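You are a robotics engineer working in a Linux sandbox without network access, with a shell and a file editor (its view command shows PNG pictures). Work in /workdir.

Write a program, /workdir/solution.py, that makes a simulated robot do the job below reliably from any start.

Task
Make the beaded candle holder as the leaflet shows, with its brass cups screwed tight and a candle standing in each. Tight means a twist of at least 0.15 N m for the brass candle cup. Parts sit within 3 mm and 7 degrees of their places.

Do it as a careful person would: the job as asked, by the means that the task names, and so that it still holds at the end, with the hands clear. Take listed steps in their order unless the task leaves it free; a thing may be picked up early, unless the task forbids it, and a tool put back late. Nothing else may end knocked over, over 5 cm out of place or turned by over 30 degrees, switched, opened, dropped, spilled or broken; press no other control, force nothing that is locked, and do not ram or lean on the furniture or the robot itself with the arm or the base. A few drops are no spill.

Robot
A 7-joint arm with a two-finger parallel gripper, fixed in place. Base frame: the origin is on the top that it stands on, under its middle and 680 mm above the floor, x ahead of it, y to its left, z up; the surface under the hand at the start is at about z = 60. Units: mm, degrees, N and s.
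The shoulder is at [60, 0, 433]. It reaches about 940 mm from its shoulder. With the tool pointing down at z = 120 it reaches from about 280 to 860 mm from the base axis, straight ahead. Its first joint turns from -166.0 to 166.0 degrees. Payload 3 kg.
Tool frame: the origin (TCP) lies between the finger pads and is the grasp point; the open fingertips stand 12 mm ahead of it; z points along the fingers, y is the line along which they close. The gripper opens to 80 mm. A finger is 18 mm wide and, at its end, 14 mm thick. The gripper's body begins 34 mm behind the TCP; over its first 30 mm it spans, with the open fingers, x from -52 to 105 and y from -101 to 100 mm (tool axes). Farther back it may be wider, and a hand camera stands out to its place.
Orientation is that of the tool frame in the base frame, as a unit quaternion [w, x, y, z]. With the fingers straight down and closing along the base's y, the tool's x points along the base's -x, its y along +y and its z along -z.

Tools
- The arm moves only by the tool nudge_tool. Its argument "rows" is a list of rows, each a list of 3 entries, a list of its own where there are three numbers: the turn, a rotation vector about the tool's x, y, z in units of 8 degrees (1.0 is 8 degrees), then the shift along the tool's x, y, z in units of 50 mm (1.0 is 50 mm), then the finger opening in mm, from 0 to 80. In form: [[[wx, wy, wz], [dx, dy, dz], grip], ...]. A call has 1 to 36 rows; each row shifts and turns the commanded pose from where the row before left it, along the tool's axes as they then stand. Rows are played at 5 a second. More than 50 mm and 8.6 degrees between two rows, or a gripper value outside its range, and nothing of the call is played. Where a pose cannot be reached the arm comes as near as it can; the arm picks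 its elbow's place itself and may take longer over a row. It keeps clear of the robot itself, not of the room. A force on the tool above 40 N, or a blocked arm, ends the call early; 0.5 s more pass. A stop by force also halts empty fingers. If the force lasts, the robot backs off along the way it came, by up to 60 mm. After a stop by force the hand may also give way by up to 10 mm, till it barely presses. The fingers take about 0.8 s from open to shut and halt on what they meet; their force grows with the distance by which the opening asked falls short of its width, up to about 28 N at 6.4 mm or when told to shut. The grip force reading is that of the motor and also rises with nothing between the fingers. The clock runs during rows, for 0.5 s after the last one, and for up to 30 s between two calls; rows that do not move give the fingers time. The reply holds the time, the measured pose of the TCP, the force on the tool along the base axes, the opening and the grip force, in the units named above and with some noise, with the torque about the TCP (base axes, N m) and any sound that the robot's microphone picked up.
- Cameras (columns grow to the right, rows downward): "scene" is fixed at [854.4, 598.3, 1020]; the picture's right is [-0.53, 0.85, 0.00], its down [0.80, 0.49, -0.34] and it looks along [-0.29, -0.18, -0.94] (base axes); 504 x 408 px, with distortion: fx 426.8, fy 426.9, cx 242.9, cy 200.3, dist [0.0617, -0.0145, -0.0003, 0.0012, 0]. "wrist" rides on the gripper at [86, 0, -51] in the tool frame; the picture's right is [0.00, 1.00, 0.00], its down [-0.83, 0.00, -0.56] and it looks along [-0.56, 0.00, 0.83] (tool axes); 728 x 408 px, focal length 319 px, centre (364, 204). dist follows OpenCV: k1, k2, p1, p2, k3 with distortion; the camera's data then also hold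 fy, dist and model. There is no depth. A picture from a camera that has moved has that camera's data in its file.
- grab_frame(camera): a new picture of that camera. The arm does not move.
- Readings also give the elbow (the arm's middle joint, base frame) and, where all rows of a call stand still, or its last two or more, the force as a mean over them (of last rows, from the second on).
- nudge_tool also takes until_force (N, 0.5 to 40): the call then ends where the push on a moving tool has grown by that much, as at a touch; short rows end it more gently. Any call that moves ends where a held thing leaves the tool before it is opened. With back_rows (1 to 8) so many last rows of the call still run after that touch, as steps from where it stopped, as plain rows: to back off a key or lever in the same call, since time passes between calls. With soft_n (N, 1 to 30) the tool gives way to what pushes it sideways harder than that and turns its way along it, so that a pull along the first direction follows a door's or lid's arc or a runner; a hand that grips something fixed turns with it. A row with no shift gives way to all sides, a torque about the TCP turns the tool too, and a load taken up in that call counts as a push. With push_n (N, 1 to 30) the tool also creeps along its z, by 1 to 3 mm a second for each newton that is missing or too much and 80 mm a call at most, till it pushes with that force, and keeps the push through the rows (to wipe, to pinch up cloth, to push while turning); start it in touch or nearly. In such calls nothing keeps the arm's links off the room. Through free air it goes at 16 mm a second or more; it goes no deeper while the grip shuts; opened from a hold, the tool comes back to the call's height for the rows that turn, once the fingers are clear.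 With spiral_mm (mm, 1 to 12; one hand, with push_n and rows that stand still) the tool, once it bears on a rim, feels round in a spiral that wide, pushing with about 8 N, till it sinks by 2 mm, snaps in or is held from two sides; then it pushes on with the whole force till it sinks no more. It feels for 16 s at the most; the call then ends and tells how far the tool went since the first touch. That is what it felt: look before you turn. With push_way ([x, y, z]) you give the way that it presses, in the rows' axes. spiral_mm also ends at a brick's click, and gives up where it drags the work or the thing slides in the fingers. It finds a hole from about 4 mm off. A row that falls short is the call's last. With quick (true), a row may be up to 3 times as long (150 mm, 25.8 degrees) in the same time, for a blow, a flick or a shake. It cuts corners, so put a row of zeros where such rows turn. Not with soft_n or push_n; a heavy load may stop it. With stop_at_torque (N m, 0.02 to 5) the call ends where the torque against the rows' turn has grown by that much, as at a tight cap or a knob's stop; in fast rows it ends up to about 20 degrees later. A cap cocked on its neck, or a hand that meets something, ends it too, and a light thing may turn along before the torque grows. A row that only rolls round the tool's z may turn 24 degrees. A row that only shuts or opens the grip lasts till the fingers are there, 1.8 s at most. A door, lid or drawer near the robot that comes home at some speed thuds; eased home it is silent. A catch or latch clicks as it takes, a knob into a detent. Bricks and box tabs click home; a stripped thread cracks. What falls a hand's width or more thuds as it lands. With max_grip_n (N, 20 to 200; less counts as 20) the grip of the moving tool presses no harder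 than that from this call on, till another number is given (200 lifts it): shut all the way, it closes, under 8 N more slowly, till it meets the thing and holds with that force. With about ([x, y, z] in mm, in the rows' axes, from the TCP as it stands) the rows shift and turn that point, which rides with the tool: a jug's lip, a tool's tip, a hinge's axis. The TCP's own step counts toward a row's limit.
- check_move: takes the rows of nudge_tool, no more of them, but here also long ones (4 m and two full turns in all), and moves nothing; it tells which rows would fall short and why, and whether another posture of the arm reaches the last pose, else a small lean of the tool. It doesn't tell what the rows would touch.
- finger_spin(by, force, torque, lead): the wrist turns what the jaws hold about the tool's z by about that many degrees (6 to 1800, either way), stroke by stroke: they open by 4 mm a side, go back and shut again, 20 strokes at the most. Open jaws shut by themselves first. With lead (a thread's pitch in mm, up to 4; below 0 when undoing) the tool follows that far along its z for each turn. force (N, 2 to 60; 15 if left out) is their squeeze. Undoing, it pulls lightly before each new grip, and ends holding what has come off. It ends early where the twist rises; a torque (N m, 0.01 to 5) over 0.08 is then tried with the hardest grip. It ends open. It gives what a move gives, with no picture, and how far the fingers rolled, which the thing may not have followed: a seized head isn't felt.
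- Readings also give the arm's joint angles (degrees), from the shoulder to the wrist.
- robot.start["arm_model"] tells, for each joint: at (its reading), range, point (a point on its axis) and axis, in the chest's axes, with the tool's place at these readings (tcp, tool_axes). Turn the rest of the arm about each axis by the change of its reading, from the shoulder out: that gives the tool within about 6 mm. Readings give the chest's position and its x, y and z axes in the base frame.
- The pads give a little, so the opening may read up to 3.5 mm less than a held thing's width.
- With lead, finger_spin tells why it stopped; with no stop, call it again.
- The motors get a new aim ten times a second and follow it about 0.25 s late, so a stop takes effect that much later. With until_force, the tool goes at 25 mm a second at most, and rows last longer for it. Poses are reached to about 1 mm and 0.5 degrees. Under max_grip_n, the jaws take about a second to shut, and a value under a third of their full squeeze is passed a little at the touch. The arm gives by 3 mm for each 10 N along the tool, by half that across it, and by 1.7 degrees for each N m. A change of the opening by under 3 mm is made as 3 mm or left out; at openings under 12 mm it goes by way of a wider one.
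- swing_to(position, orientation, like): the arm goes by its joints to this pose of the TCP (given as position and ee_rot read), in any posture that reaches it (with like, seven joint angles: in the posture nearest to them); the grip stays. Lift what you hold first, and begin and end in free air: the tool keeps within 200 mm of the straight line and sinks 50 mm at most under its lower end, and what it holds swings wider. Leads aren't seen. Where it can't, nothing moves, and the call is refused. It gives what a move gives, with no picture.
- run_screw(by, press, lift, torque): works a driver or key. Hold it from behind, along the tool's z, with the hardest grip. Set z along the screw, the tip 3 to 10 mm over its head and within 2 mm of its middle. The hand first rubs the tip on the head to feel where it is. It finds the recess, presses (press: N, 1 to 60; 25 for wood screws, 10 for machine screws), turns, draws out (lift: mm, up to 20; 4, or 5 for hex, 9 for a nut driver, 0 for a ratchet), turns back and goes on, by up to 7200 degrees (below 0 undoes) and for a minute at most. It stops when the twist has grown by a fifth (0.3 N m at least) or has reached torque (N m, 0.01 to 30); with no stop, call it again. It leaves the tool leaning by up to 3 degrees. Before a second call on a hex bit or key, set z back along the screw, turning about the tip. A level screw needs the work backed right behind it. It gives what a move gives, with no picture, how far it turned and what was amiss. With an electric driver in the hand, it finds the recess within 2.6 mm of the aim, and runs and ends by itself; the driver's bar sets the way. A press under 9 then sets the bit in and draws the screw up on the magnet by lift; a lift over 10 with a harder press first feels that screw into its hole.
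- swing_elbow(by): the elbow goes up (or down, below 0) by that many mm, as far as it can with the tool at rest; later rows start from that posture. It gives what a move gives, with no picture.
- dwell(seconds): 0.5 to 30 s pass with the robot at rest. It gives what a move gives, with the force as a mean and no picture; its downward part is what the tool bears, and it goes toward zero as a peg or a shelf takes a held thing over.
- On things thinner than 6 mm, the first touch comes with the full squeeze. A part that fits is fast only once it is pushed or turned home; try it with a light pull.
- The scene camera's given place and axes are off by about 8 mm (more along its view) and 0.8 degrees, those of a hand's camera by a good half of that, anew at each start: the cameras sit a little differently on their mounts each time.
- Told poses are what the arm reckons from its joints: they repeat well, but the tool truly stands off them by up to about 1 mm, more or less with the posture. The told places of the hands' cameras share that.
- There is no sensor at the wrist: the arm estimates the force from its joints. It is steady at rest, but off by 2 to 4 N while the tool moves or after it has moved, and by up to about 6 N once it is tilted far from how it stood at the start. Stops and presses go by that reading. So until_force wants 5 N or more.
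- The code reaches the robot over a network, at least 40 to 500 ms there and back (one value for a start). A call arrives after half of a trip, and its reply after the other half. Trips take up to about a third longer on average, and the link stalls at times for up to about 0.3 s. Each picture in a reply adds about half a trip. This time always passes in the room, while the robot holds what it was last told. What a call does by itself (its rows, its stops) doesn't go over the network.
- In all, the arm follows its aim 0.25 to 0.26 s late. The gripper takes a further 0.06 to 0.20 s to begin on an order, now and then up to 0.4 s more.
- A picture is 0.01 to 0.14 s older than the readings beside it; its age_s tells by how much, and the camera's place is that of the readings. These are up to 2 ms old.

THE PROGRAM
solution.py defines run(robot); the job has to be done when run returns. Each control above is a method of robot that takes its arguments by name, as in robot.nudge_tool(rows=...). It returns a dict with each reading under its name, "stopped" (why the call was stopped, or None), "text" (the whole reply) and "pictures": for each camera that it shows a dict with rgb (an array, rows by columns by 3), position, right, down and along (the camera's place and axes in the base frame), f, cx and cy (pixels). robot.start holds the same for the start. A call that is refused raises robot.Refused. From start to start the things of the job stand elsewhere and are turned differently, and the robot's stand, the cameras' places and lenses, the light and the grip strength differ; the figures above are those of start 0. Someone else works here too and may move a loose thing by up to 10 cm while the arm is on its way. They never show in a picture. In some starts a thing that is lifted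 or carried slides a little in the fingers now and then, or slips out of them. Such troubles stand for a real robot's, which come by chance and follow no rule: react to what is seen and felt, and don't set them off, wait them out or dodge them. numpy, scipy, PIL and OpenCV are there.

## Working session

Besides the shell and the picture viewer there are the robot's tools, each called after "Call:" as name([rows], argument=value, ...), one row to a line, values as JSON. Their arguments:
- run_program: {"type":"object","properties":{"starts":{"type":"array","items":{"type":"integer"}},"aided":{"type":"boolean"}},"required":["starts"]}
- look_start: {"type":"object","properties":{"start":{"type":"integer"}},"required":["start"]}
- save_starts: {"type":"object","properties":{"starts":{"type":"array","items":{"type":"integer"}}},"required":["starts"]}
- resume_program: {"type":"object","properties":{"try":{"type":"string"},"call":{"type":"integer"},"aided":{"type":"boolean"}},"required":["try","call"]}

Start 0 reads:
clock: 0.0
position: [338.4, 275.1, 308.1]
ee_rot: [0.001, -0.002, 1.0, 0.0]
contact_force: [0.0, 0.0, 0.0]
torque: [0.0, 0.0, 0.0]
width: 79.9
gripper_force: 0.0
joint angles: [44.0, -15.3, 0.8, 156.0, 0.3, 39.3, 44.3]
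elbow: [56.0, -1.9, 760.1]
chest position: [0.1, 0.0, 432.8]
chest axes: [[1.0, -0.0002, 0.0], [0.0002, 1.0, 0.0], [0.0, 0.0, 1.0]]
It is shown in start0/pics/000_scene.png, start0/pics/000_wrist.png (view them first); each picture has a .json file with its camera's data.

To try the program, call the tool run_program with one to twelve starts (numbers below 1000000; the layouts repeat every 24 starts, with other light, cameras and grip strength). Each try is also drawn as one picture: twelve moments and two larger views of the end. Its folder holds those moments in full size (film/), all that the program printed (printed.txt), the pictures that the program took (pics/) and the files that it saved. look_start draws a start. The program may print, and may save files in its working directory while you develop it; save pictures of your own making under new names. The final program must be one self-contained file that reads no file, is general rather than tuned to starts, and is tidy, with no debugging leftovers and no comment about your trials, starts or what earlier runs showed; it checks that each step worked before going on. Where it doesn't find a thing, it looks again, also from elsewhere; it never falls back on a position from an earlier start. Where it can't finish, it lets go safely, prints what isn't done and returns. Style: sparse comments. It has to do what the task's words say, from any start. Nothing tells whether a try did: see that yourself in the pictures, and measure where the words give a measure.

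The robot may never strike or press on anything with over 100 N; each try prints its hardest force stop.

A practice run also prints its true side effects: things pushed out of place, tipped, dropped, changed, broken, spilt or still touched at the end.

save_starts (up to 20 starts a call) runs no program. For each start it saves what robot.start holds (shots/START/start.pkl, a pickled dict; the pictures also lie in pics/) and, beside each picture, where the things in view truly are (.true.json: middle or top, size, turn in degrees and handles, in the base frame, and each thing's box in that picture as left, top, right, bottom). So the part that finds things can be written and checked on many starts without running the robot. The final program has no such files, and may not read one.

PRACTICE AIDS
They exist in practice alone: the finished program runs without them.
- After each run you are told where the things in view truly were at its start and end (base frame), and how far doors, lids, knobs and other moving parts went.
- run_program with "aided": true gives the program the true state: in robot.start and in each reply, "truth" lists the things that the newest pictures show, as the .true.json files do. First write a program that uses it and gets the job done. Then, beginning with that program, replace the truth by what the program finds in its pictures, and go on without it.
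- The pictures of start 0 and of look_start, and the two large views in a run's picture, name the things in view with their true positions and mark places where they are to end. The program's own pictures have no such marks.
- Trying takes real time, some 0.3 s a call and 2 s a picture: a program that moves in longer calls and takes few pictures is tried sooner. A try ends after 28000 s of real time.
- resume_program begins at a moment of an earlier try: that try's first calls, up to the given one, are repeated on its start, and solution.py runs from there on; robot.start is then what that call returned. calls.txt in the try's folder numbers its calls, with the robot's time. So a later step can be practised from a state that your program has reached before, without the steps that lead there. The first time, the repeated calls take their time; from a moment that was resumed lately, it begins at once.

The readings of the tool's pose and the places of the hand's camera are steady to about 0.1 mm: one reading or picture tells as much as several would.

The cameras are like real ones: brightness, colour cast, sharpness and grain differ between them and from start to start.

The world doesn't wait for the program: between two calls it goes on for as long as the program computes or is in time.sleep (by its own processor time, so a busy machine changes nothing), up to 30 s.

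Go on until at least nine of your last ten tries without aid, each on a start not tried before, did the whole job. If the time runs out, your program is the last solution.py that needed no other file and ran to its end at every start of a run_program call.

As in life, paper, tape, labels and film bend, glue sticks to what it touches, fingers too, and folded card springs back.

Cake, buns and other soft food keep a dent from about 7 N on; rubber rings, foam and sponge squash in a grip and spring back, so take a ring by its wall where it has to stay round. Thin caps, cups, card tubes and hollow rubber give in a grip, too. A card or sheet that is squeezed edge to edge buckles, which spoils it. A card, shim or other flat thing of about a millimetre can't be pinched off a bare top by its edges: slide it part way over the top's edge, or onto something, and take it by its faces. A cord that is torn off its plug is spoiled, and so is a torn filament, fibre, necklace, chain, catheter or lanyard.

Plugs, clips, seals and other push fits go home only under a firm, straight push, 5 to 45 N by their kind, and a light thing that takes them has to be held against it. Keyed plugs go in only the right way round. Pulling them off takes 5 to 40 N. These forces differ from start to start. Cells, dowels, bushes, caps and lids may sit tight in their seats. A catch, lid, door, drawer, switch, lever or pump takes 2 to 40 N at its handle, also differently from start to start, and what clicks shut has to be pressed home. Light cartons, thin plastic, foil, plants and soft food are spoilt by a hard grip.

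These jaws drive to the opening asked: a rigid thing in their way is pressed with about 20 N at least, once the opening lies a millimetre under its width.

```bash
cd /workdir; ls -laR . | head -50; cat start0/pics/*.json
```

```text
.:
total 16
drwxr-xr-x  4 agent agent 4096 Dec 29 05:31 .
drwxr-xr-x 22 root  root  4096 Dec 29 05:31 ..
drwxr-xr-x  2 agent agent 4096 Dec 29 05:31 pics
drwxr-xr-x  3 agent agent 4096 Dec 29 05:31 start0

./pics:
total 8
drwxr-xr-x 2 agent agent 4096 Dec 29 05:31 .
drwxr-xr-x 4 agent agent 4096 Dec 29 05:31 ..

./start0:
total 12
drwxr-xr-x 3 agent agent 4096 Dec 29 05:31 .
drwxr-xr-x 4 agent agent 4096 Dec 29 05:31 ..
drwxr-xr-x 2 agent agent 4096 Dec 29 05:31 pics

./start0/pics:
total 748
drwxr-xr-x 2 agent agent   4096 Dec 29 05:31 .
drwxr-xr-x 3 agent agent   4096 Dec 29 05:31 ..
-rw-r--r-- 1 agent agent    272 Jan  1  1970 000_scene.json
-rw-r--r-- 1 agent agent 309127 Jan  1  1970 000_scene.png
-rw-r--r-- 1 agent agent    192 Jan  1  1970 000_wrist.json
-rw-r--r-- 1 agent agent 434730 Jan  1  1970 000_wrist.png
{"position": [854.4, 598.3, 1020.0], "right": [-0.5257, 0.8507, 0.0], "down": [0.8, 0.4944, -0.3399], "along": [-0.2891, -0.1787, -0.9405], "f": 426.8, "cx": 242.9, "cy": 200.3, "fy": 426.9, "dist": [0.0617, -0.0145, -0.0003, 0.0012, 0], "model": "radial", "age_s": 0.118}{"position": [252.4, 275.9, 357.1], "right": [-0.0054, 1.0, -0.0002], "down": [0.8271, 0.0046, 0.5621], "along": [0.562, 0.0028, -0.8271], "f": 319.0, "cx": 364.0, "cy": 204.0, "age_s": 0.099}
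```

View /workdir/start0/pics/000_scene.png

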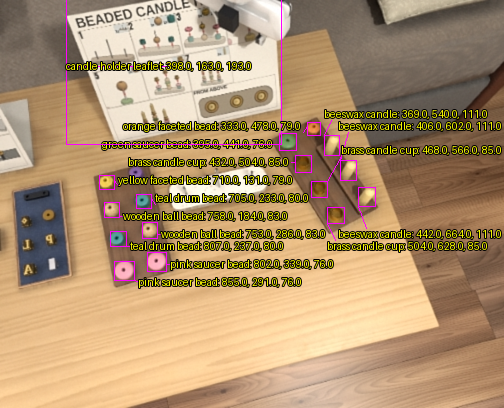

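View /workdir/start0/pics/000_wrist.png

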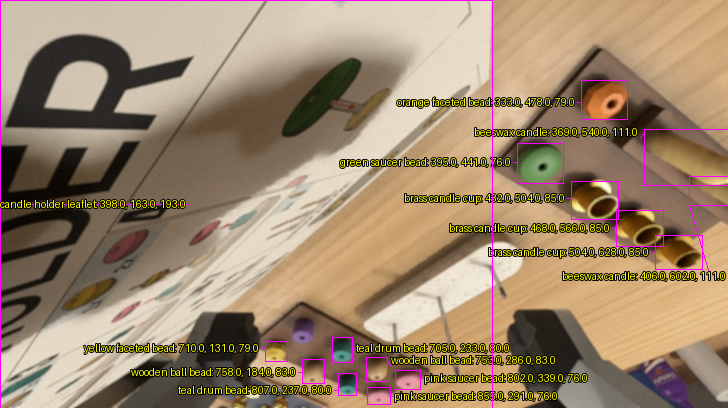

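Call:
save_starts(starts=[0,1,2,3,4,5,6,7,8,9,10,11])

```text
shots/0: start.pkl, pics/000_scene.true.json, pics/000_wrist.true.json
shots/1: start.pkl, pics/000_scene.true.json, pics/000_wrist.true.json
shots/2: start.pkl, pics/000_scene.true.json, pics/000_wrist.true.json
shots/3: start.pkl, pics/000_scene.true.json, pics/000_wrist.true.json
shots/4: start.pkl, pics/000_scene.true.json, pics/000_wrist.true.json
shots/5: start.pkl, pics/000_scene.true.json, pics/000_wrist.true.json
shots/6: start.pkl, pics/000_scene.true.json, pics/000_wrist.true.json
shots/7: start.pkl, pics/000_scene.true.json, pics/000_wrist.true.json
shots/8: start.pkl, pics/000_scene.true.json, pics/000_wrist.true.json
shots/9: start.pkl, pics/000_scene.true.json, pics/000_wrist.true.json
shots/10: start.pkl, pics/000_scene.true.json, pics/000_wrist.true.json
shots/11: start.pkl, pics/000_scene.true.json, pics/000_wrist.true.json
```

```bash
cd /workdir; ls -R . | head -60; nproc; free -g; python3 -c "import cv2,scipy,numpy,sys;print(cv2.__version__,scipy.__version__,numpy.__version__,sys.version)"; pip list 2>/dev/null
```

```text
.:
pics
shots
start0

./pics:

./shots:
0
1
10
11
2
3
4
5
6
7
8
9

./shots/0:
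pics
start.pkl

./shots/0/pics:
000_scene.json
000_scene.png
000_scene.true.json
000_wrist.json
000_wrist.png
000_wrist.true.json

./shots/1:
pics
start.pkl

./shots/1/pics:
000_scene.json
000_scene.png
000_scene.true.json
000_wrist.json
000_wrist.png
000_wrist.true.json

./shots/10:
pics
start.pkl

./shots/10/pics:
000_scene.json
000_scene.png
000_scene.true.json
000_wrist.json
000_wrist.png
000_wrist.true.json

./shots/11:
pics
start.pkl
2
               total        used        free      shared  buff/cache   available
Mem:               3           0           3           0           0           3
Swap:              0           0           0
4.12.0 1.16.1 2.3.5 3.13.15 (main, Aug  5 2026, 12:25:43) [GCC 15.3.0]
```

```bash
cd /workdir; python3 -c "
import json,pickle
for n in ['scene','wrist']:
    d=json.load(open(f'shots/0/pics/000_{n}.true.json'))
    print(n)
    for x in (d if isinstance(d,list) else d.items()): print(x)
s=pickle.load(open('shots/0/start.pkl','rb'))
for k,v in s.items():
    if k!='pictures': print(k,v)
for k,v in s['pictures'].items():
    print(k,{a:b for a,b in v.items() if a!='rgb'})
"
```

```text
scene
('time_s', 0.0)
('things', [{'name': 'teal drum bead', 'centre': [705.0, 233.0, 80.0], 'size': [30.0, 29.0, 24.0], 'yaw': 138.0, 'tilt': 0, 'foot_top_z': [68.0, 92.0], 'box': [136, 194, 151, 208]}, {'name': 'pink saucer bead', 'centre': [855.0, 291.0, 76.0], 'size': [41.0, 39.0, 16.0], 'yaw': 138.0, 'tilt': 0, 'foot_top_z': [68.0, 84.0], 'box': [114, 261, 134, 280]}, {'name': 'wooden ball bead', 'centre': [753.0, 286.0, 83.0], 'size': [34.0, 32.0, 30.0], 'yaw': 138.0, 'tilt': 0, 'foot_top_z': [68.0, 98.0], 'box': [142, 222, 157, 238]}, {'name': 'yellow faceted bead', 'centre': [710.0, 131.0, 79.0], 'size': [32.0, 30.0, 22.0], 'yaw': 138.0, 'tilt':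 0, 'foot_top_z': [68.0, 90.0], 'box': [99, 175, 114, 189]}, {'name': 'green saucer bead', 'centre': [395.0, 441.0, 76.0], 'size': [41.0, 39.0, 16.0], 'yaw': 150.0, 'tilt': 0, 'foot_top_z': [68.0, 84.0], 'box': [279, 133, 296, 150]}, {'name': 'wooden ball bead', 'centre': [758.0, 184.0, 83.0], 'size': [34.0, 32.0, 30.0], 'yaw': 138.0, 'tilt': 0, 'foot_top_z': [68.0, 98.0], 'box': [104, 202, 119, 217]}, {'name': 'teal drum bead', 'centre': [807.0, 237.0, 80.0], 'size': [30.0, 29.0, 24.0], 'yaw': 138.0, 'tilt': 0, 'foot_top_z': [68.0, 92.0], 'box': [110, 231, 126, 246]}, {'name': 'pink saucer bead', 'centre': [802.0, 339.0, 76.0], 'size': [41.0, 39.0, 16.0], 'yaw': 138.0, 'tilt': 0, 'foot_top_z': [68.0, 84.0], 'box': [147, 252, 166, 271]}, {'name': 'beeswax candle', 'centre': [442.0, 664.0, 111.0], 'size': [22.0, 22.0, 86.0], 'yaw': 150.0, 'tilt': 0, 'foot_top_z': [68.0, 154.0], 'box': [358, 187, 375, 206]}, {'name': 'beeswax candle', 'centre': [406.0, 602.0, 111.0], 'size': [22.0, 22.0, 86.0], 'yaw': 150.0, 'tilt': 0, 'foot_top_z': [68.0, 154.0], 'box': [340, 160, 356, 180]}, {'name': 'beeswax candle', 'centre': [369.0, 540.0, 111.0], 'size': [22.0, 22.0, 86.0], 'yaw': 150.0, 'tilt': 0, 'foot_top_z': [68.0, 154.0], 'box': [324, 135, 339, 155]}, {'name': 'brass candle cup', 'centre': [504.0, 628.0, 85.0], 'size': [38.0, 38.0, 33.0], 'yaw': 60.0, 'tilt': 0, 'foot_top_z': [68.0, 101.0], 'box': [327, 207, 344, 223]}, {'name': 'brass candle cup', 'centre': [468.0, 566.0, 85.0], 'size': [38.0, 38.0, 33.0], 'yaw': 60.0, 'tilt': 0, 'foot_top_z': [68.0, 101.0], 'box': [311, 181, 327, 197]}, {'name': 'brass candle cup', 'centre': [432.0, 504.0, 85.0], 'size': [38.0, 38.0, 33.0], 'yaw': 60.0, 'tilt': 0, 'foot_top_z': [68.0, 101.0], 'box': [295, 155, 311, 172]}, {'name': 'candle holder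 leaflet', 'centre': [398.0, 163.0, 193.0], 'size': [420.0, 193.0, 265.0], 'yaw': 135.0, 'tilt': 0, 'foot_top_z': [60.0, 325.0], 'box': [66, -13, 281, 144]}, {'name': 'orange faceted bead', 'centre': [333.0, 478.0, 79.0], 'size': [32.0, 30.0, 22.0], 'yaw': 150.0, 'tilt': 0, 'foot_top_z': [68.0, 90.0], 'box': [307, 122, 320, 135]}])
wrist
('time_s', 0.0)
('things', [{'name': 'teal drum bead', 'centre': [705.0, 233.0, 80.0], 'size': [30.0, 29.0, 24.0], 'yaw': 138.0, 'tilt': 0, 'foot_top_z': [68.0, 92.0], 'box': [332, 337, 352, 362]}, {'name': 'pink saucer bead', 'centre': [855.0, 291.0, 76.0], 'size': [41.0, 39.0, 16.0], 'yaw': 138.0, 'tilt': 0, 'foot_top_z': [68.0, 84.0], 'box': [367, 387, 390, 404]}, {'name': 'wooden ball bead', 'centre': [753.0, 286.0, 83.0], 'size': [34.0, 32.0, 30.0], 'yaw': 138.0, 'tilt': 0, 'foot_top_z': [68.0, 98.0], 'box': [366, 357, 387, 381]}, {'name': 'yellow faceted bead', 'centre': [710.0, 131.0, 79.0], 'size': [32.0, 30.0, 22.0], 'yaw': 138.0, 'tilt': 0, 'foot_top_z': [68.0, 90.0], 'box': [265, 341, 287, 361]}, {'name': 'green saucer bead', 'centre': [395.0, 441.0, 76.0], 'size': [41.0, 39.0, 16.0], 'yaw': 150.0, 'tilt': 0, 'foot_top_z': [68.0, 84.0], 'box': [517, 143, 563, 183]}, {'name': 'wooden ball bead', 'centre': [758.0, 184.0, 83.0], 'size': [34.0, 32.0, 30.0], 'yaw': 138.0, 'tilt': 0, 'foot_top_z': [68.0, 98.0], 'box': [302, 359, 324, 383]}, {'name': 'teal drum bead', 'centre': [807.0, 237.0, 80.0], 'size': [30.0, 29.0, 24.0], 'yaw': 138.0, 'tilt': 0, 'foot_top_z': [68.0, 92.0], 'box': [338, 373, 356, 395]}, {'name': 'pink saucer bead', 'centre': [802.0, 339.0, 76.0], 'size': [41.0, 39.0, 16.0], 'yaw': 138.0, 'tilt': 0, 'foot_top_z': [68.0, 84.0], 'box': [395, 370, 420, 389]}, {'name': 'beeswax candle', 'centre': [442.0, 664.0, 111.0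], 'size': [22.0, 22.0, 86.0], 'yaw': 150.0, 'tilt': 0, 'foot_top_z': [68.0, 154.0]}, {'name': 'beeswax candle', 'centre': [406.0, 602.0, 111.0], 'size': [22.0, 22.0, 86.0], 'yaw': 150.0, 'tilt': 0, 'foot_top_z': [68.0, 154.0], 'box': [689, 176, 728, 205]}, {'name': 'beeswax candle', 'centre': [369.0, 540.0, 111.0], 'size': [22.0, 22.0, 86.0], 'yaw': 150.0, 'tilt': 0, 'foot_top_z': [68.0, 154.0], 'box': [644, 129, 728, 185]}, {'name': 'brass candle cup', 'centre': [504.0, 628.0, 85.0], 'size': [38.0, 38.0, 33.0], 'yaw': 60.0, 'tilt': 0, 'foot_top_z': [68.0, 101.0], 'box': [655, 235, 702, 269]}, {'name': 'brass candle cup', 'centre': [468.0, 566.0, 85.0], 'size': [38.0, 38.0, 33.0], 'yaw': 60.0, 'tilt': 0, 'foot_top_z': [68.0, 101.0], 'box': [616, 210, 663, 246]}, {'name': 'brass candle cup', 'centre': [432.0, 504.0, 85.0], 'size': [38.0, 38.0, 33.0], 'yaw': 60.0, 'tilt': 0, 'foot_top_z': [68.0, 101.0], 'box': [571, 181, 618, 219]}, {'name': 'candle holder leaflet', 'centre': [398.0, 163.0, 193.0], 'size': [420.0, 193.0, 265.0], 'yaw': 135.0, 'tilt': 0, 'foot_top_z': [60.0, 325.0], 'box': [0, 0, 492, 408]}, {'name': 'orange faceted bead', 'centre': [333.0, 478.0, 79.0], 'size': [32.0, 30.0, 22.0], 'yaw': 150.0, 'tilt': 0, 'foot_top_z': [68.0, 90.0], 'box': [581, 80, 627, 119]}])
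stopped None
text clock: 0.0
position: [338.4, 275.1, 308.1]
ee_rot: [0.001, -0.002, 1.0, 0.0]
contact_force: [0.0, 0.0, 0.0]
torque: [0.0, 0.0, 0.0]
width: 79.9
gripper_force: 0.0
joint angles: [44.0, -15.3, 0.8, 156.0, 0.3, 39.3, 44.3]
elbow: [56.0, -1.9, 760.1]
chest position: [0.1, 0.0, 432.8]
chest axes: [[1.0, -0.0002, 0.0], [0.0002, 1.0, 0.0], [0.0, 0.0, 1.0]]
clock 0.0
position [338.4, 275.1, 308.1]
ee_rot [0.001, -0.002, 1.0, 0.0]
contact_force [0.0, 0.0, 0.0]
torque [0.0, 0.0, 0.0]
width 79.9
gripper_force 0.0
joint angles [44.0, -15.3, 0.8, 156.0, 0.3, 39.3, 44.3]
elbow [56.0, -1.9, 760.1]
chest position [0.1, 0.0, 432.8]
chest axes [[1.0, -0.0002, 0.0], [0.0002, 1.0, 0.0], [0.0, 0.0, 1.0]]
arm_model {'at': [43.96, -15.32, 0.79, 155.98, 0.29, 39.28, 44.28], 'range': [[-164.0, 164.0], [-99.0, 99.0], [-164.0, 164.0], [6.0, 174.0], [-164.0, 164.0], [-33.0, 179.0], [-209.0, 119.0]], 'point': [[60.0, 0.0, 0.0], [60.0, 0.0, 0.0], [-0.1, -58.0, 304.8], [56.4, -1.9, 326.6], [275.3, 213.6, 81.9], [275.3, 213.6, 81.9], [338.2, 275.4, -25.0]], 'axis': [[0.0, 0.0, 1.0], [-0.6942, 0.7198, 0.0], [-0.1902, -0.1834, 0.9645], [-0.7036, 0.7105, -0.0036], [0.4525, 0.4441, -0.7733], [-0.7008, 0.7133, -0.0004], [0.001, 0.0005, -1.0]], 'slides': [False, False, False, False, False, False, False], 'tcp': [338.3, 275.4, -125.0], 'tool_axes': [[-1.0, -0.0038, -0.001], [-0.0038, 1.0, 0.0005], [0.001, 0.0005, -1.0]]}
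scene {'position': array([ 854.4,  598.3, 1020. ]), 'right': array([-0.5257,  0.8507,  0.    ]), 'down': array([ 0.8   ,  0.4944, -0.3399]), 'along': array([-0.2891, -0.1787, -0.9405]), 'f': 426.8, 'cx': 242.9, 'cy': 200.3, 'fy': 426.9, 'dist': array([ 0.0617, -0.0145, -0.0003,  0.0012,  0.    ]), 'model': 'radial', 'age_s': 0.118}
wrist {'position': array([252.4, 275.9, 357.1]), 'right': array([-5.4e-03,  1.0e+00, -2.0e-04]), 'down': array([0.8271, 0.0046, 0.5621]), 'along': array([ 0.562 ,  0.0028, -0.8271]), 'f': 319.0, 'cx': 364.0, 'cy': 204.0, 'age_s': 0.099}
```

Call:
save_starts(starts=[12,13,14,15,16,17,18,19,20,21,22,23])

```text
shots/12: start.pkl, pics/000_scene.true.json, pics/000_wrist.true.json
shots/13: start.pkl, pics/000_scene.true.json, pics/000_wrist.true.json
shots/14: start.pkl, pics/000_scene.true.json, pics/000_wrist.true.json
shots/15: start.pkl, pics/000_scene.true.json, pics/000_wrist.true.json
shots/16: start.pkl, pics/000_scene.true.json, pics/000_wrist.true.json
shots/17: start.pkl, pics/000_scene.true.json, pics/000_wrist.true.json
shots/18: start.pkl, pics/000_scene.true.json, pics/000_wrist.true.json
shots/19: start.pkl, pics/000_scene.true.json, pics/000_wrist.true.json
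shots/20: start.pkl, pics/000_scene.true.json, pics/000_wrist.true.json
shots/21: start.pkl, pics/000_scene.true.json, pics/000_wrist.true.json
shots/22: start.pkl, pics/000_scene.true.json, pics/000_wrist.true.json
shots/23: start.pkl, pics/000_scene.true.json, pics/000_wrist.true.json
```

```bash
cd /workdir; mkdir -p v; cat > mont.py <<'E'
import cv2,numpy as np,sys
def mont(ims,cols,scale=1):
    h=max(i.shape[0] for i in ims);w=max(i.shape[1] for i in ims)
    rows=(len(ims)+cols-1)//cols
    o=np.zeros((rows*h,cols*w,3),np.uint8)
    for k,i in enumerate(ims):
        o[k//cols*h:k//cols*h+i.shape[0],k%cols*w:k%cols*w+i.shape[1]]=i
    return cv2.resize(o,None,fx=scale,fy=scale,interpolation=cv2.INTER_CUBIC if scale>1 else cv2.INTER_AREA)
if __name__=='__main__':
    out,cols,sc=sys.argv[1],int(sys.argv[2]),float(sys.argv[3])
    cv2.imwrite(out,mont([cv2.imread(f) for f in sys.argv[4:]],cols,sc))
E
python3 mont.py v/a.png 4 1 $(for i in $(seq 0 11); do echo shots/$i/pics/000_scene.png; done)
python3 mont.py v/b.png 4 1 $(for i in $(seq 12 23); do echo shots/$i/pics/000_scene.png; done)
python3 mont.py v/c.png 1 3 shots/0/pics/000_scene.png
```

```text
(no output)
```

View /workdir/v/a.png

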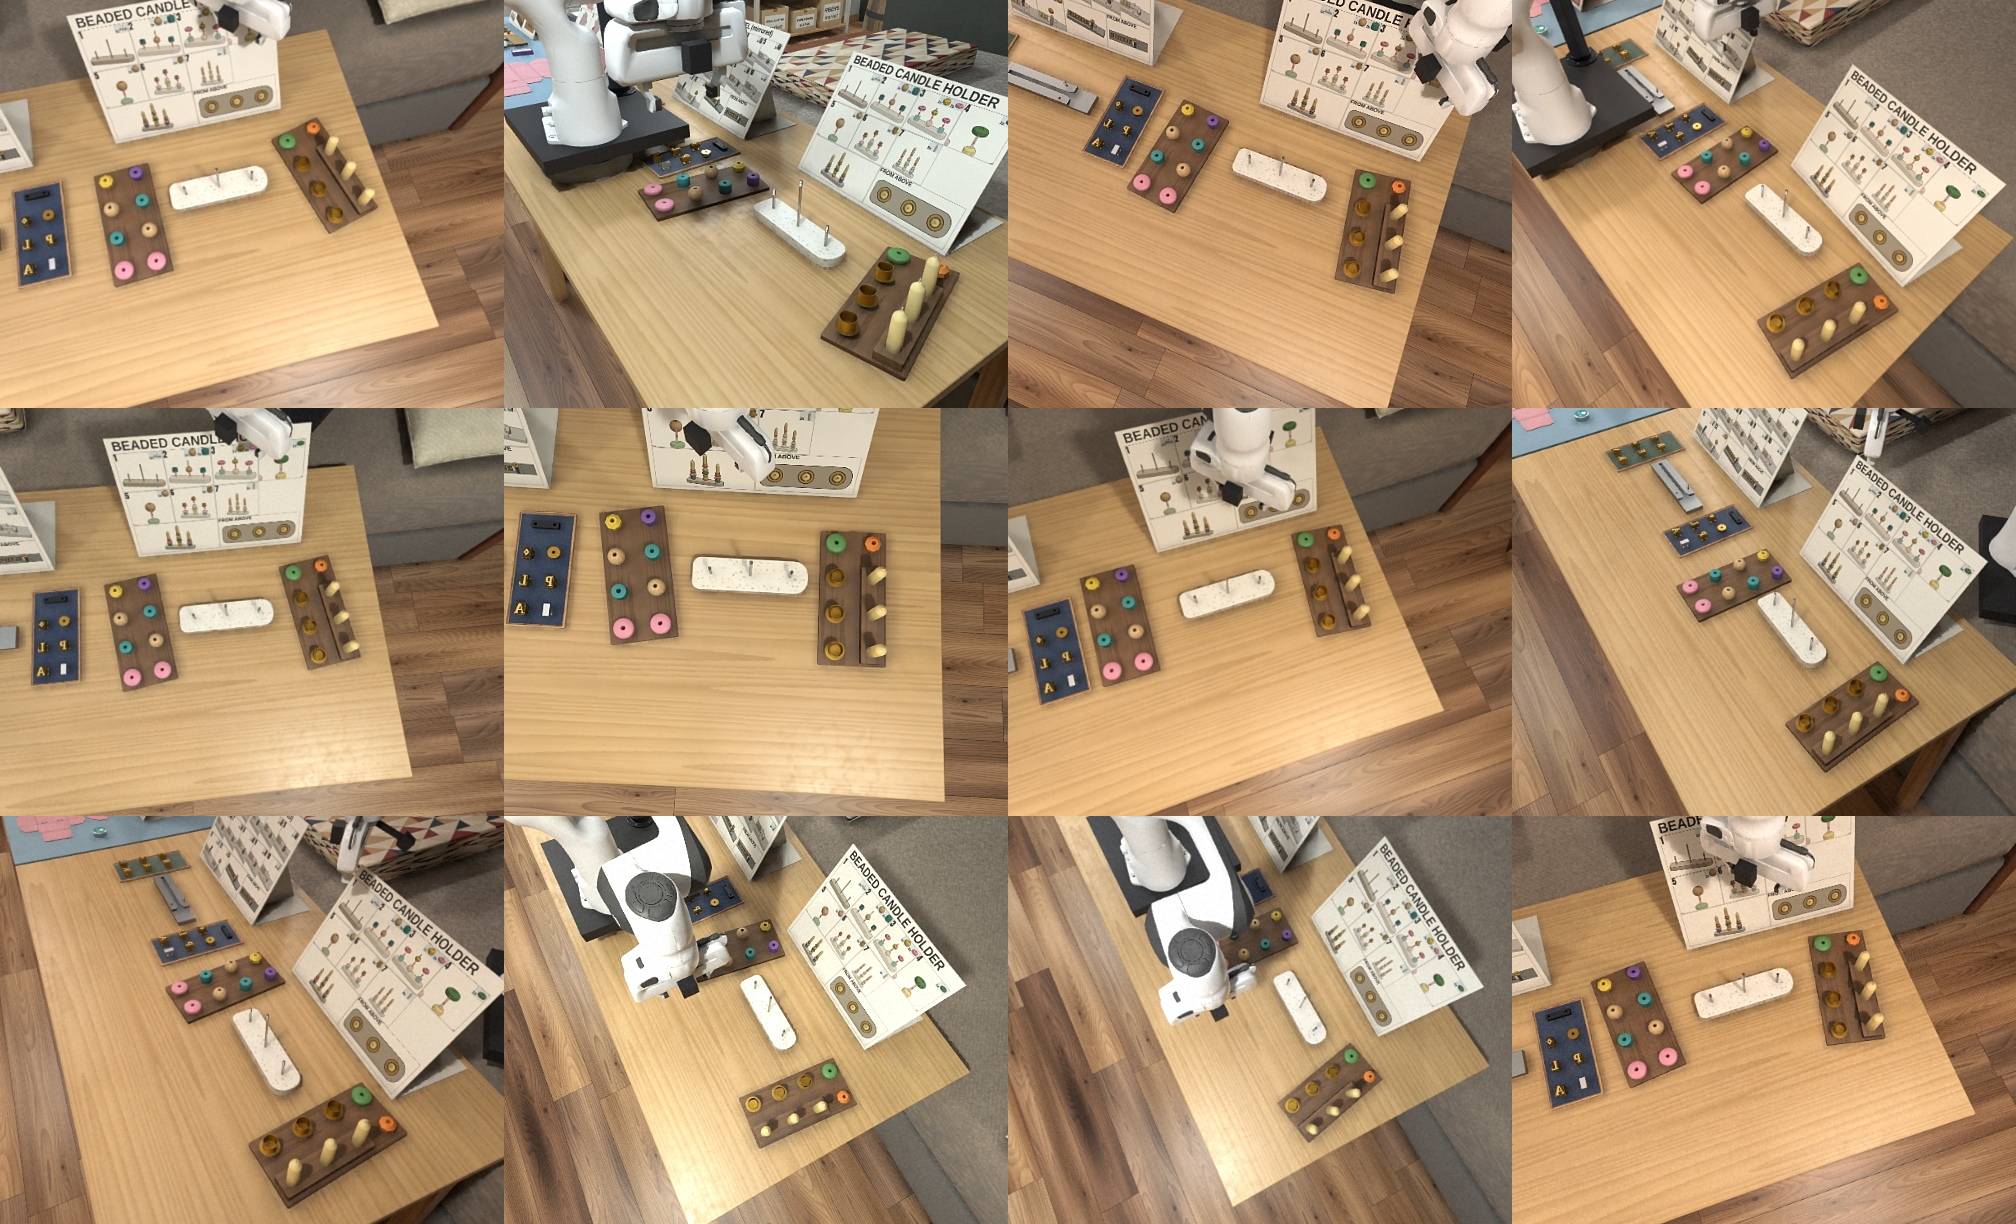

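View /workdir/v/b.png

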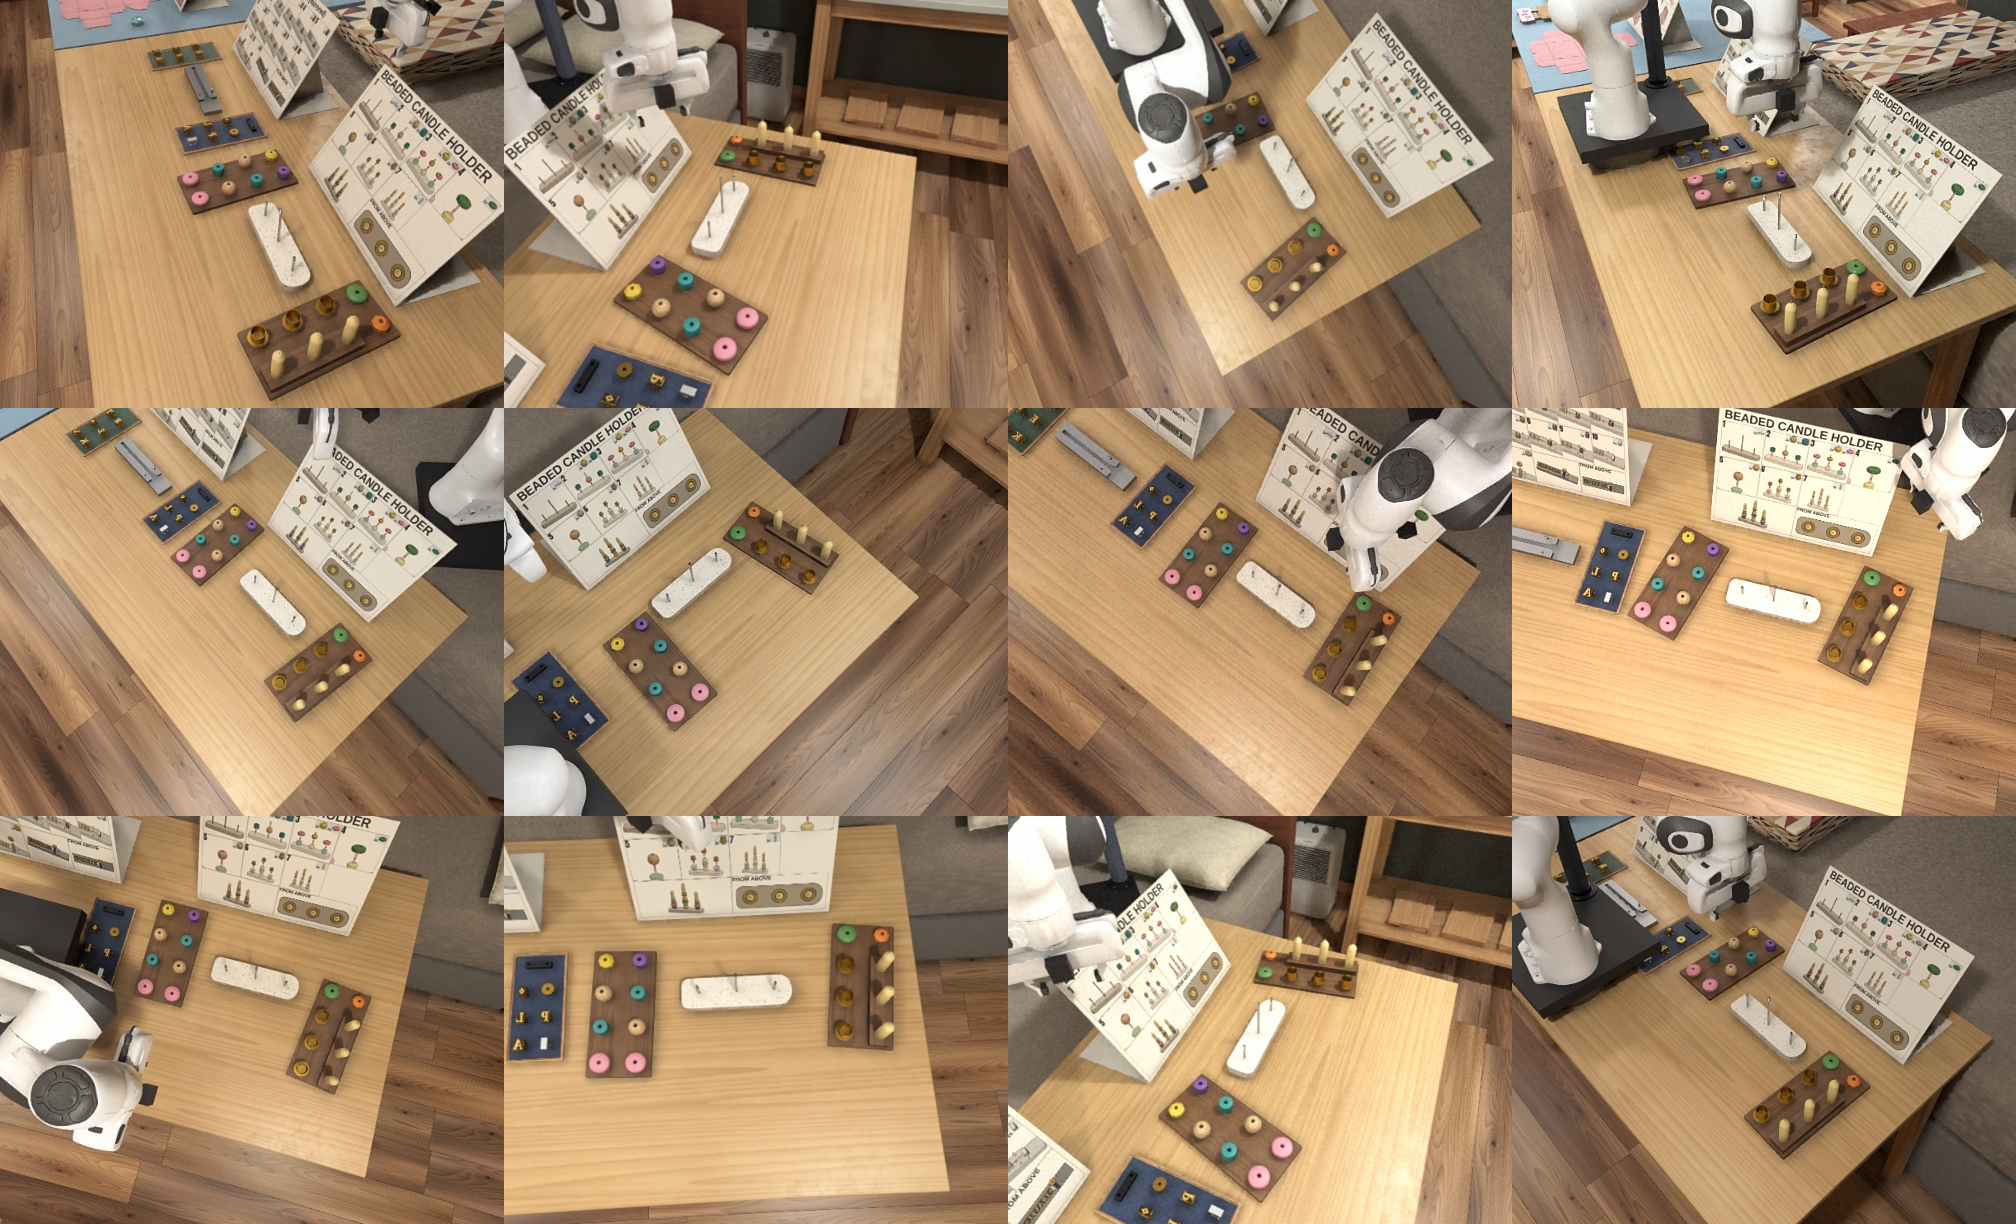

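View /workdir/v/c.png

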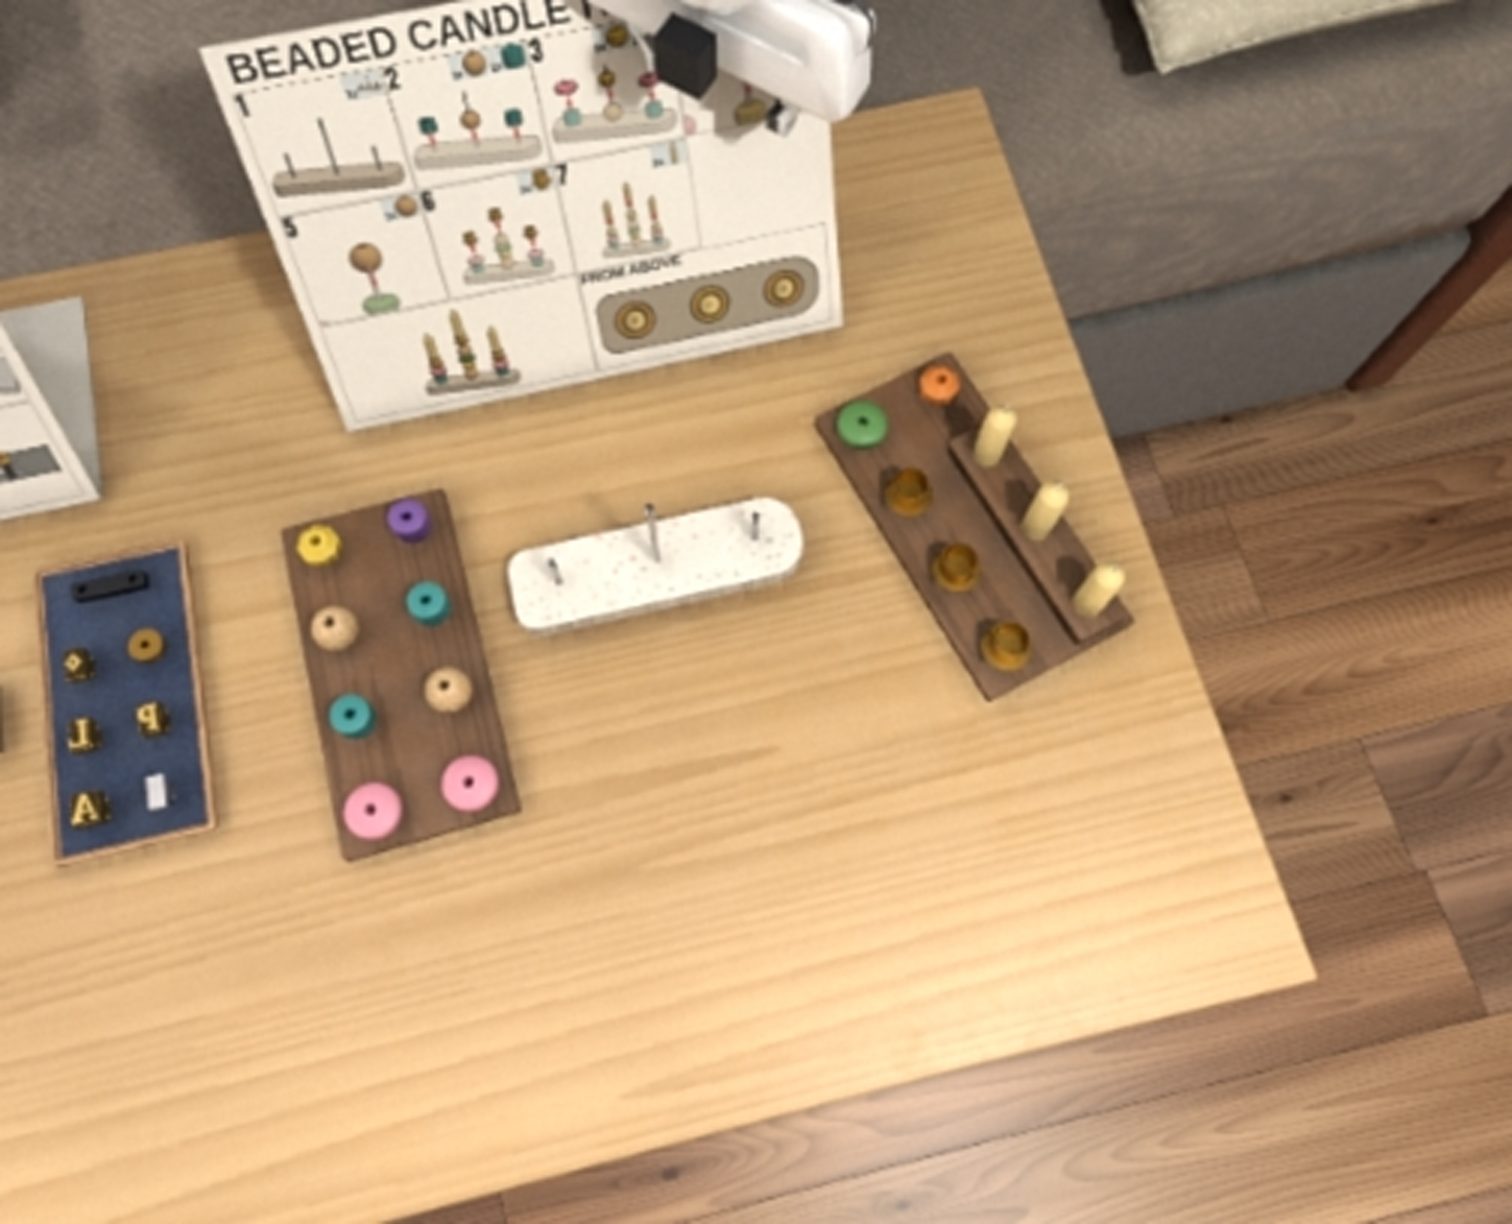

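```bash
cd /workdir; python3 mont.py v/a.png 4 0.65 $(for i in $(seq 0 23); do echo shots/$i/pics/000_wrist.png; done)
python3 -c "
import json,pickle,numpy as np
for i in range(24):
    s=pickle.load(open(f'shots/{i}/start.pkl','rb'))
    th={}
    for n in ['scene','wrist']:
        for t in json.load(open(f'shots/{i}/pics/000_{n}.true.json'))['things']:
            th[(t['name'],tuple(t['centre']))]=t
    p=s['pictures']
    print(i,s['position'],s['ee_rot'],s['joint angles'],'cam',p['scene']['position'],p['scene']['f'],p['scene']['rgb'].shape,p['wrist']['f'],p['wrist']['rgb'].shape,p['wrist'].get('dist'))
    r=[np.hypot(*t['centre'][:2]) for t in th.values() if 'leaf' not in t['name']]
    print('    ',len(th),'r',round(min(r)),round(max(r)),[(t['name'],t['centre'],t['yaw']) for t in th.values() if not any(w in t['name'] for w in ['bead','cup','beeswax'])], set(t['foot_top_z'][0] for t in th.values()))
"
```

```text
0 [338.4, 275.1, 308.1] [0.001, -0.002, 1.0, 0.0] [44.0, -15.3, 0.8, 156.0, 0.3, 39.3, 44.3] cam [ 854.4  598.3 1020. ] 426.8 (408, 504, 3) 319.0 (408, 728, 3) None
     16 r 583 903 [('candle holder leaflet', [398.0, 163.0, 193.0], 135.0)] {68.0, 60.0}
1 [536.3, 3.4, 337.4] [0.0, 0.0, 1.0, 0.0] [3.6, -4.7, -3.2, 139.2, -0.4, 45.5, 0.7] cam [1126.3 -306.9  584.5] 486.8 (408, 504, 3) 319.0 (408, 728, 3) None
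     16 r 251 866 [('terrazzo candle base', [545.0, 230.0, 64.0], 0.0)] {8.0, 0.0}
2 [289.9, 380.6, 318.4] [0.001, 0.0, 1.0, 0.001] [55.7, -7.7, 3.2, 146.0, 0.6, 41.6, 58.4] cam [ 777.6  675.2 1026.4] 423.8 (408, 504, 3) 319.0 (408, 728, 3) None
     16 r 604 927 [('candle holder leaflet', [334.0, 241.0, 193.0], 135.0)] {68.0, 60.0}
3 [306.6, 381.7, 315.0] [0.0, 0.0, 1.0, 0.0] [53.7, -5.7, 3.5, 144.3, 0.5, 41.4, 56.8] cam [ 988.2 -165.1  870.9] 423.8 (408, 504, 3) 319.0 (408, 728, 3) None
     16 r 370 901 [] {8.0, 0.0}
4 [347.9, 213.1, 375.7] [0.0, 0.0, 1.0, 0.0] [33.6, -30.0, 3.0, 157.0, 1.9, 53.0, 35.1] cam [ 736.7  517.1 1055.4] 395.6 (408, 504, 3) 319.0 (408, 728, 3) None
     16 r 573 886 [('candle holder leaflet', [389.0, 170.0, 193.0], 135.0)] {68.0, 60.0}
5 [515.7, 217.7, 324.7] [0.0, 0.0, 1.0, 0.0] [25.1, 1.1, 0.4, 134.3, 0.0, 44.6, 25.6] cam [ 735.2  512.7 1048.7] 493.3 (408, 504, 3) 319.0 (408, 728, 3) None
     16 r 594 883 [('candle holder leaflet', [389.0, 170.0, 193.0], 135.0)] {68.0, 60.0}
6 [449.9, 333.1, 303.6] [0.0, 0.001, 1.0, 0.0] [39.9, 4.5, 0.6, 133.6, -0.1, 41.9, 40.6] cam [ 857.1  536.2 1064.8] 436.5 (408, 504, 3) 319.0 (408, 728, 3) None
     16 r 599 893 [('candle holder leaflet', [352.0, 242.0, 193.0], 134.0), ('terrazzo candle base', [583.0, 364.0, 124.0], 135.0)] {68.0, 60.0}
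7 [476.2, 49.3, 393.8] [0.0, 0.0, 1.0, 0.0] [4.2, -19.7, 2.5, 145.4, 1.0, 54.3, 6.0] cam [ 478.  1171.3 1157.6] 556.5 (408, 504, 3) 319.0 (408, 728, 3) None
     16 r 575 910 [('candle holder leaflet', [398.0, 180.0, 193.0], 136.0)] {68.0, 60.0}
8 [515.3, 37.7, 348.5] [-0.001, 0.0, 1.0, 0.0] [2.1, -8.9, 2.6, 142.1, 0.6, 46.9, 4.3] cam [427.1 928.5 835.2] 447.1 (408, 504, 3) 319.0 (408, 728, 3) None
     16 r 549 879 [('candle holder leaflet', [389.0, 170.0, 193.0], 135.0)] {68.0, 60.0}
9 [483.2, 47.6, 265.3] [0.0, 0.0, 1.0, 0.0] [3.6, -3.5, 2.8, 151.3, 0.3, 32.2, 6.2] cam [830.9  15.6 954.9] 363.8 (408, 504, 3) 319.0 (408, 728, 3) None
     16 r 249 855 [('terrazzo candle base', [545.0, 230.0, 64.0], 0.0), ('candle board', [789.0, 181.0, 12.0], -4.0), ('brass p letter', [153.0, 196.0, 14.0], 0.0)] {8.0, 0.0, 4.0}
10 [537.7, -42.8, 250.1] [0.001, 0.0, 1.0, 0.0] [-16.6, 6.5, 11.2, 141.4, -2.3, 32.2, -3.5] cam [752.5 -54.4 990.1] 344.9 (408, 504, 3) 319.0 (408, 728, 3) None
     16 r 322 899 [('terrazzo candle base', [595.0, 180.0, 64.0], 0.0)] {8.0, 0.0}
11 [453.9, 328.4, 332.1] [-0.001, 0.001, 1.0, -0.001] [39.0, 1.6, 0.8, 132.3, -0.1, 46.1, 40.0] cam [ 901.   549.9 1059.3] 454.4 (408, 504, 3) 319.0 (408, 728, 3) None
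     16 r 612 881 [('candle holder leaflet', [332.0, 279.0, 193.0], 133.0), ('terrazzo candle base', [583.0, 364.0, 124.0], 135.0)] {68.0, 60.0}
12 [288.7, -459.1, 317.2] [0.0, -0.001, 1.0, 0.0] [-63.0, 3.1, -0.5, 133.1, 0.0, 43.9, -63.6] cam [941.2 401.4 864.8] 462.4 (408, 504, 3) 319.0 (408, 728, 3) None
     16 r 570 897 [('candle holder leaflet', [410.0, -158.0, 193.0], 89.0)] {68.0, 60.0}
13 [480.8, 286.3, 304.9] [0.0, 0.0, 1.0, 0.0] [33.9, 3.8, 0.3, 134.3, 0.0, 41.9, 34.2] cam [1227.3  108.9  768.6] 437.6 (408, 504, 3) 319.0 (408, 728, 3) None
     16 r 607 914 [('candle holder leaflet', [397.0, 173.0, 193.0], 134.0), ('terrazzo candle base', [583.0, 364.0, 124.0], 135.0)] {68.0, 60.0}
14 [557.0, -58.6, 244.6] [0.0, 0.0, 1.0, 0.0] [-11.4, 9.9, 4.5, 137.4, -1.4, 32.7, -5.7] cam [819.  -62.5 996.3] 361.6 (408, 504, 3) 319.0 (408, 728, 3) None
     16 r 347 892 [('terrazzo candle base', [595.0, 180.0, 64.0], 0.0), ('candle board', [832.0, 64.0, 12.0], 13.0)] {8.0, 0.0}
15 [508.4, 234.2, 289.1] [0.0, 0.0, 1.0, 0.0] [28.0, 5.1, -0.4, 135.5, 0.1, 39.4, 27.6] cam [1407.7 -227.8  845.7] 556.5 (408, 504, 3) 319.0 (408, 728, 3) None
     16 r 294 842 [('terrazzo candle base', [545.0, 230.0, 64.0], 0.0)] {8.0, 0.0}
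16 [523.3, 81.2, 391.3] [0.0, 0.001, 1.0, 0.0] [7.2, -10.5, 2.7, 136.7, 0.6, 53.8, 9.5] cam [ 648.9  714.4 1023.3] 353.2 (408, 504, 3) 319.0 (408, 728, 3) None
     16 r 596 888 [('candle holder leaflet', [395.0, 184.0, 193.0], 135.0)] {68.0, 60.0}
17 [324.2, 361.0, 294.7] [0.0, 0.0, 1.0, 0.0] [50.7, -4.3, 3.2, 146.4, 0.4, 37.8, 53.6] cam [ 312.7 -298.5 1298.9] 556.5 (408, 504, 3) 319.0 (408, 728, 3) None
     16 r 289 882 [('black stop bar', [178.0, 264.0, 9.0], 90.0), ('brass thumb nut', [203.0, 206.0, 12.0], -90.0)] {8.0, 4.0}
18 [451.5, 331.3, 306.8] [0.0, 0.0, 1.0, 0.0] [39.5, 4.1, 0.7, 133.5, -0.1, 42.3, 40.3] cam [ 677.9  568.7 1036.7] 379.6 (408, 504, 3) 319.0 (408, 728, 3) None
     16 r 548 893 [('candle holder leaflet', [389.0, 170.0, 193.0], 135.0), ('terrazzo candle base', [583.0, 364.0, 124.0], 135.0)] {68.0, 60.0}
19 [248.3, 416.5, 320.2] [0.0, 0.0, 1.0, 0.0] [62.3, -5.9, 3.3, 143.6, 0.5, 42.3, 65.3] cam [ 836.2  692.4 1367.6] 556.5 (408, 504, 3) 319.0 (408, 728, 3) None
     16 r 556 894 [('candle board', [418.0, 524.0, 72.0], 122.0)] {68.0, 60.0}
20 [439.3, -139.4, 274.5] [0.0, 0.001, 1.0, 0.0] [-20.0, -8.2, -0.2, 155.0, 0.0, 33.2, -20.1] cam [ 631.5  -66.7 1018.2] 387.0 (408, 504, 3) 319.0 (408, 728, 3) None
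     16 r 222 865 [('blank type spacer', [203.0, 90.0, 14.0], 0.0)] {8.0, 0.0, 4.0}
21 [507.7, 143.6, 343.3] [0.0, 0.0, 1.0, 0.0] [15.3, -6.2, 2.5, 139.9, 0.4, 46.3, 17.5] cam [ 791.3  581.6 1042.3] 481.8 (408, 504, 3) 319.0 (408, 728, 3) None
     16 r 559 916 [('candle holder leaflet', [389.0, 170.0, 193.0], 135.0)] {68.0, 60.0}
22 [556.8, 24.5, 349.2] [0.0, 0.001, 1.0, 0.0] [1.5, -2.4, 1.3, 134.5, 0.1, 48.0, 2.8] cam [1166.1  128.7  856.7] 419.7 (408, 504, 3) 319.0 (408, 728, 3) None
     16 r 603 928 [('candle holder leaflet', [396.0, 172.0, 193.0], 136.0)] {68.0, 60.0}
23 [319.2, 317.8, 269.9] [0.0, 0.0, 1.0, 0.0] [48.7, -6.5, 2.2, 154.0, 0.5, 32.5, 50.5] cam [1098.2 -292.5 1105.6] 556.5 (408, 504, 3) 319.0 (408, 728, 3) None
     16 r 341 781 [] {8.0, 0.0}
```

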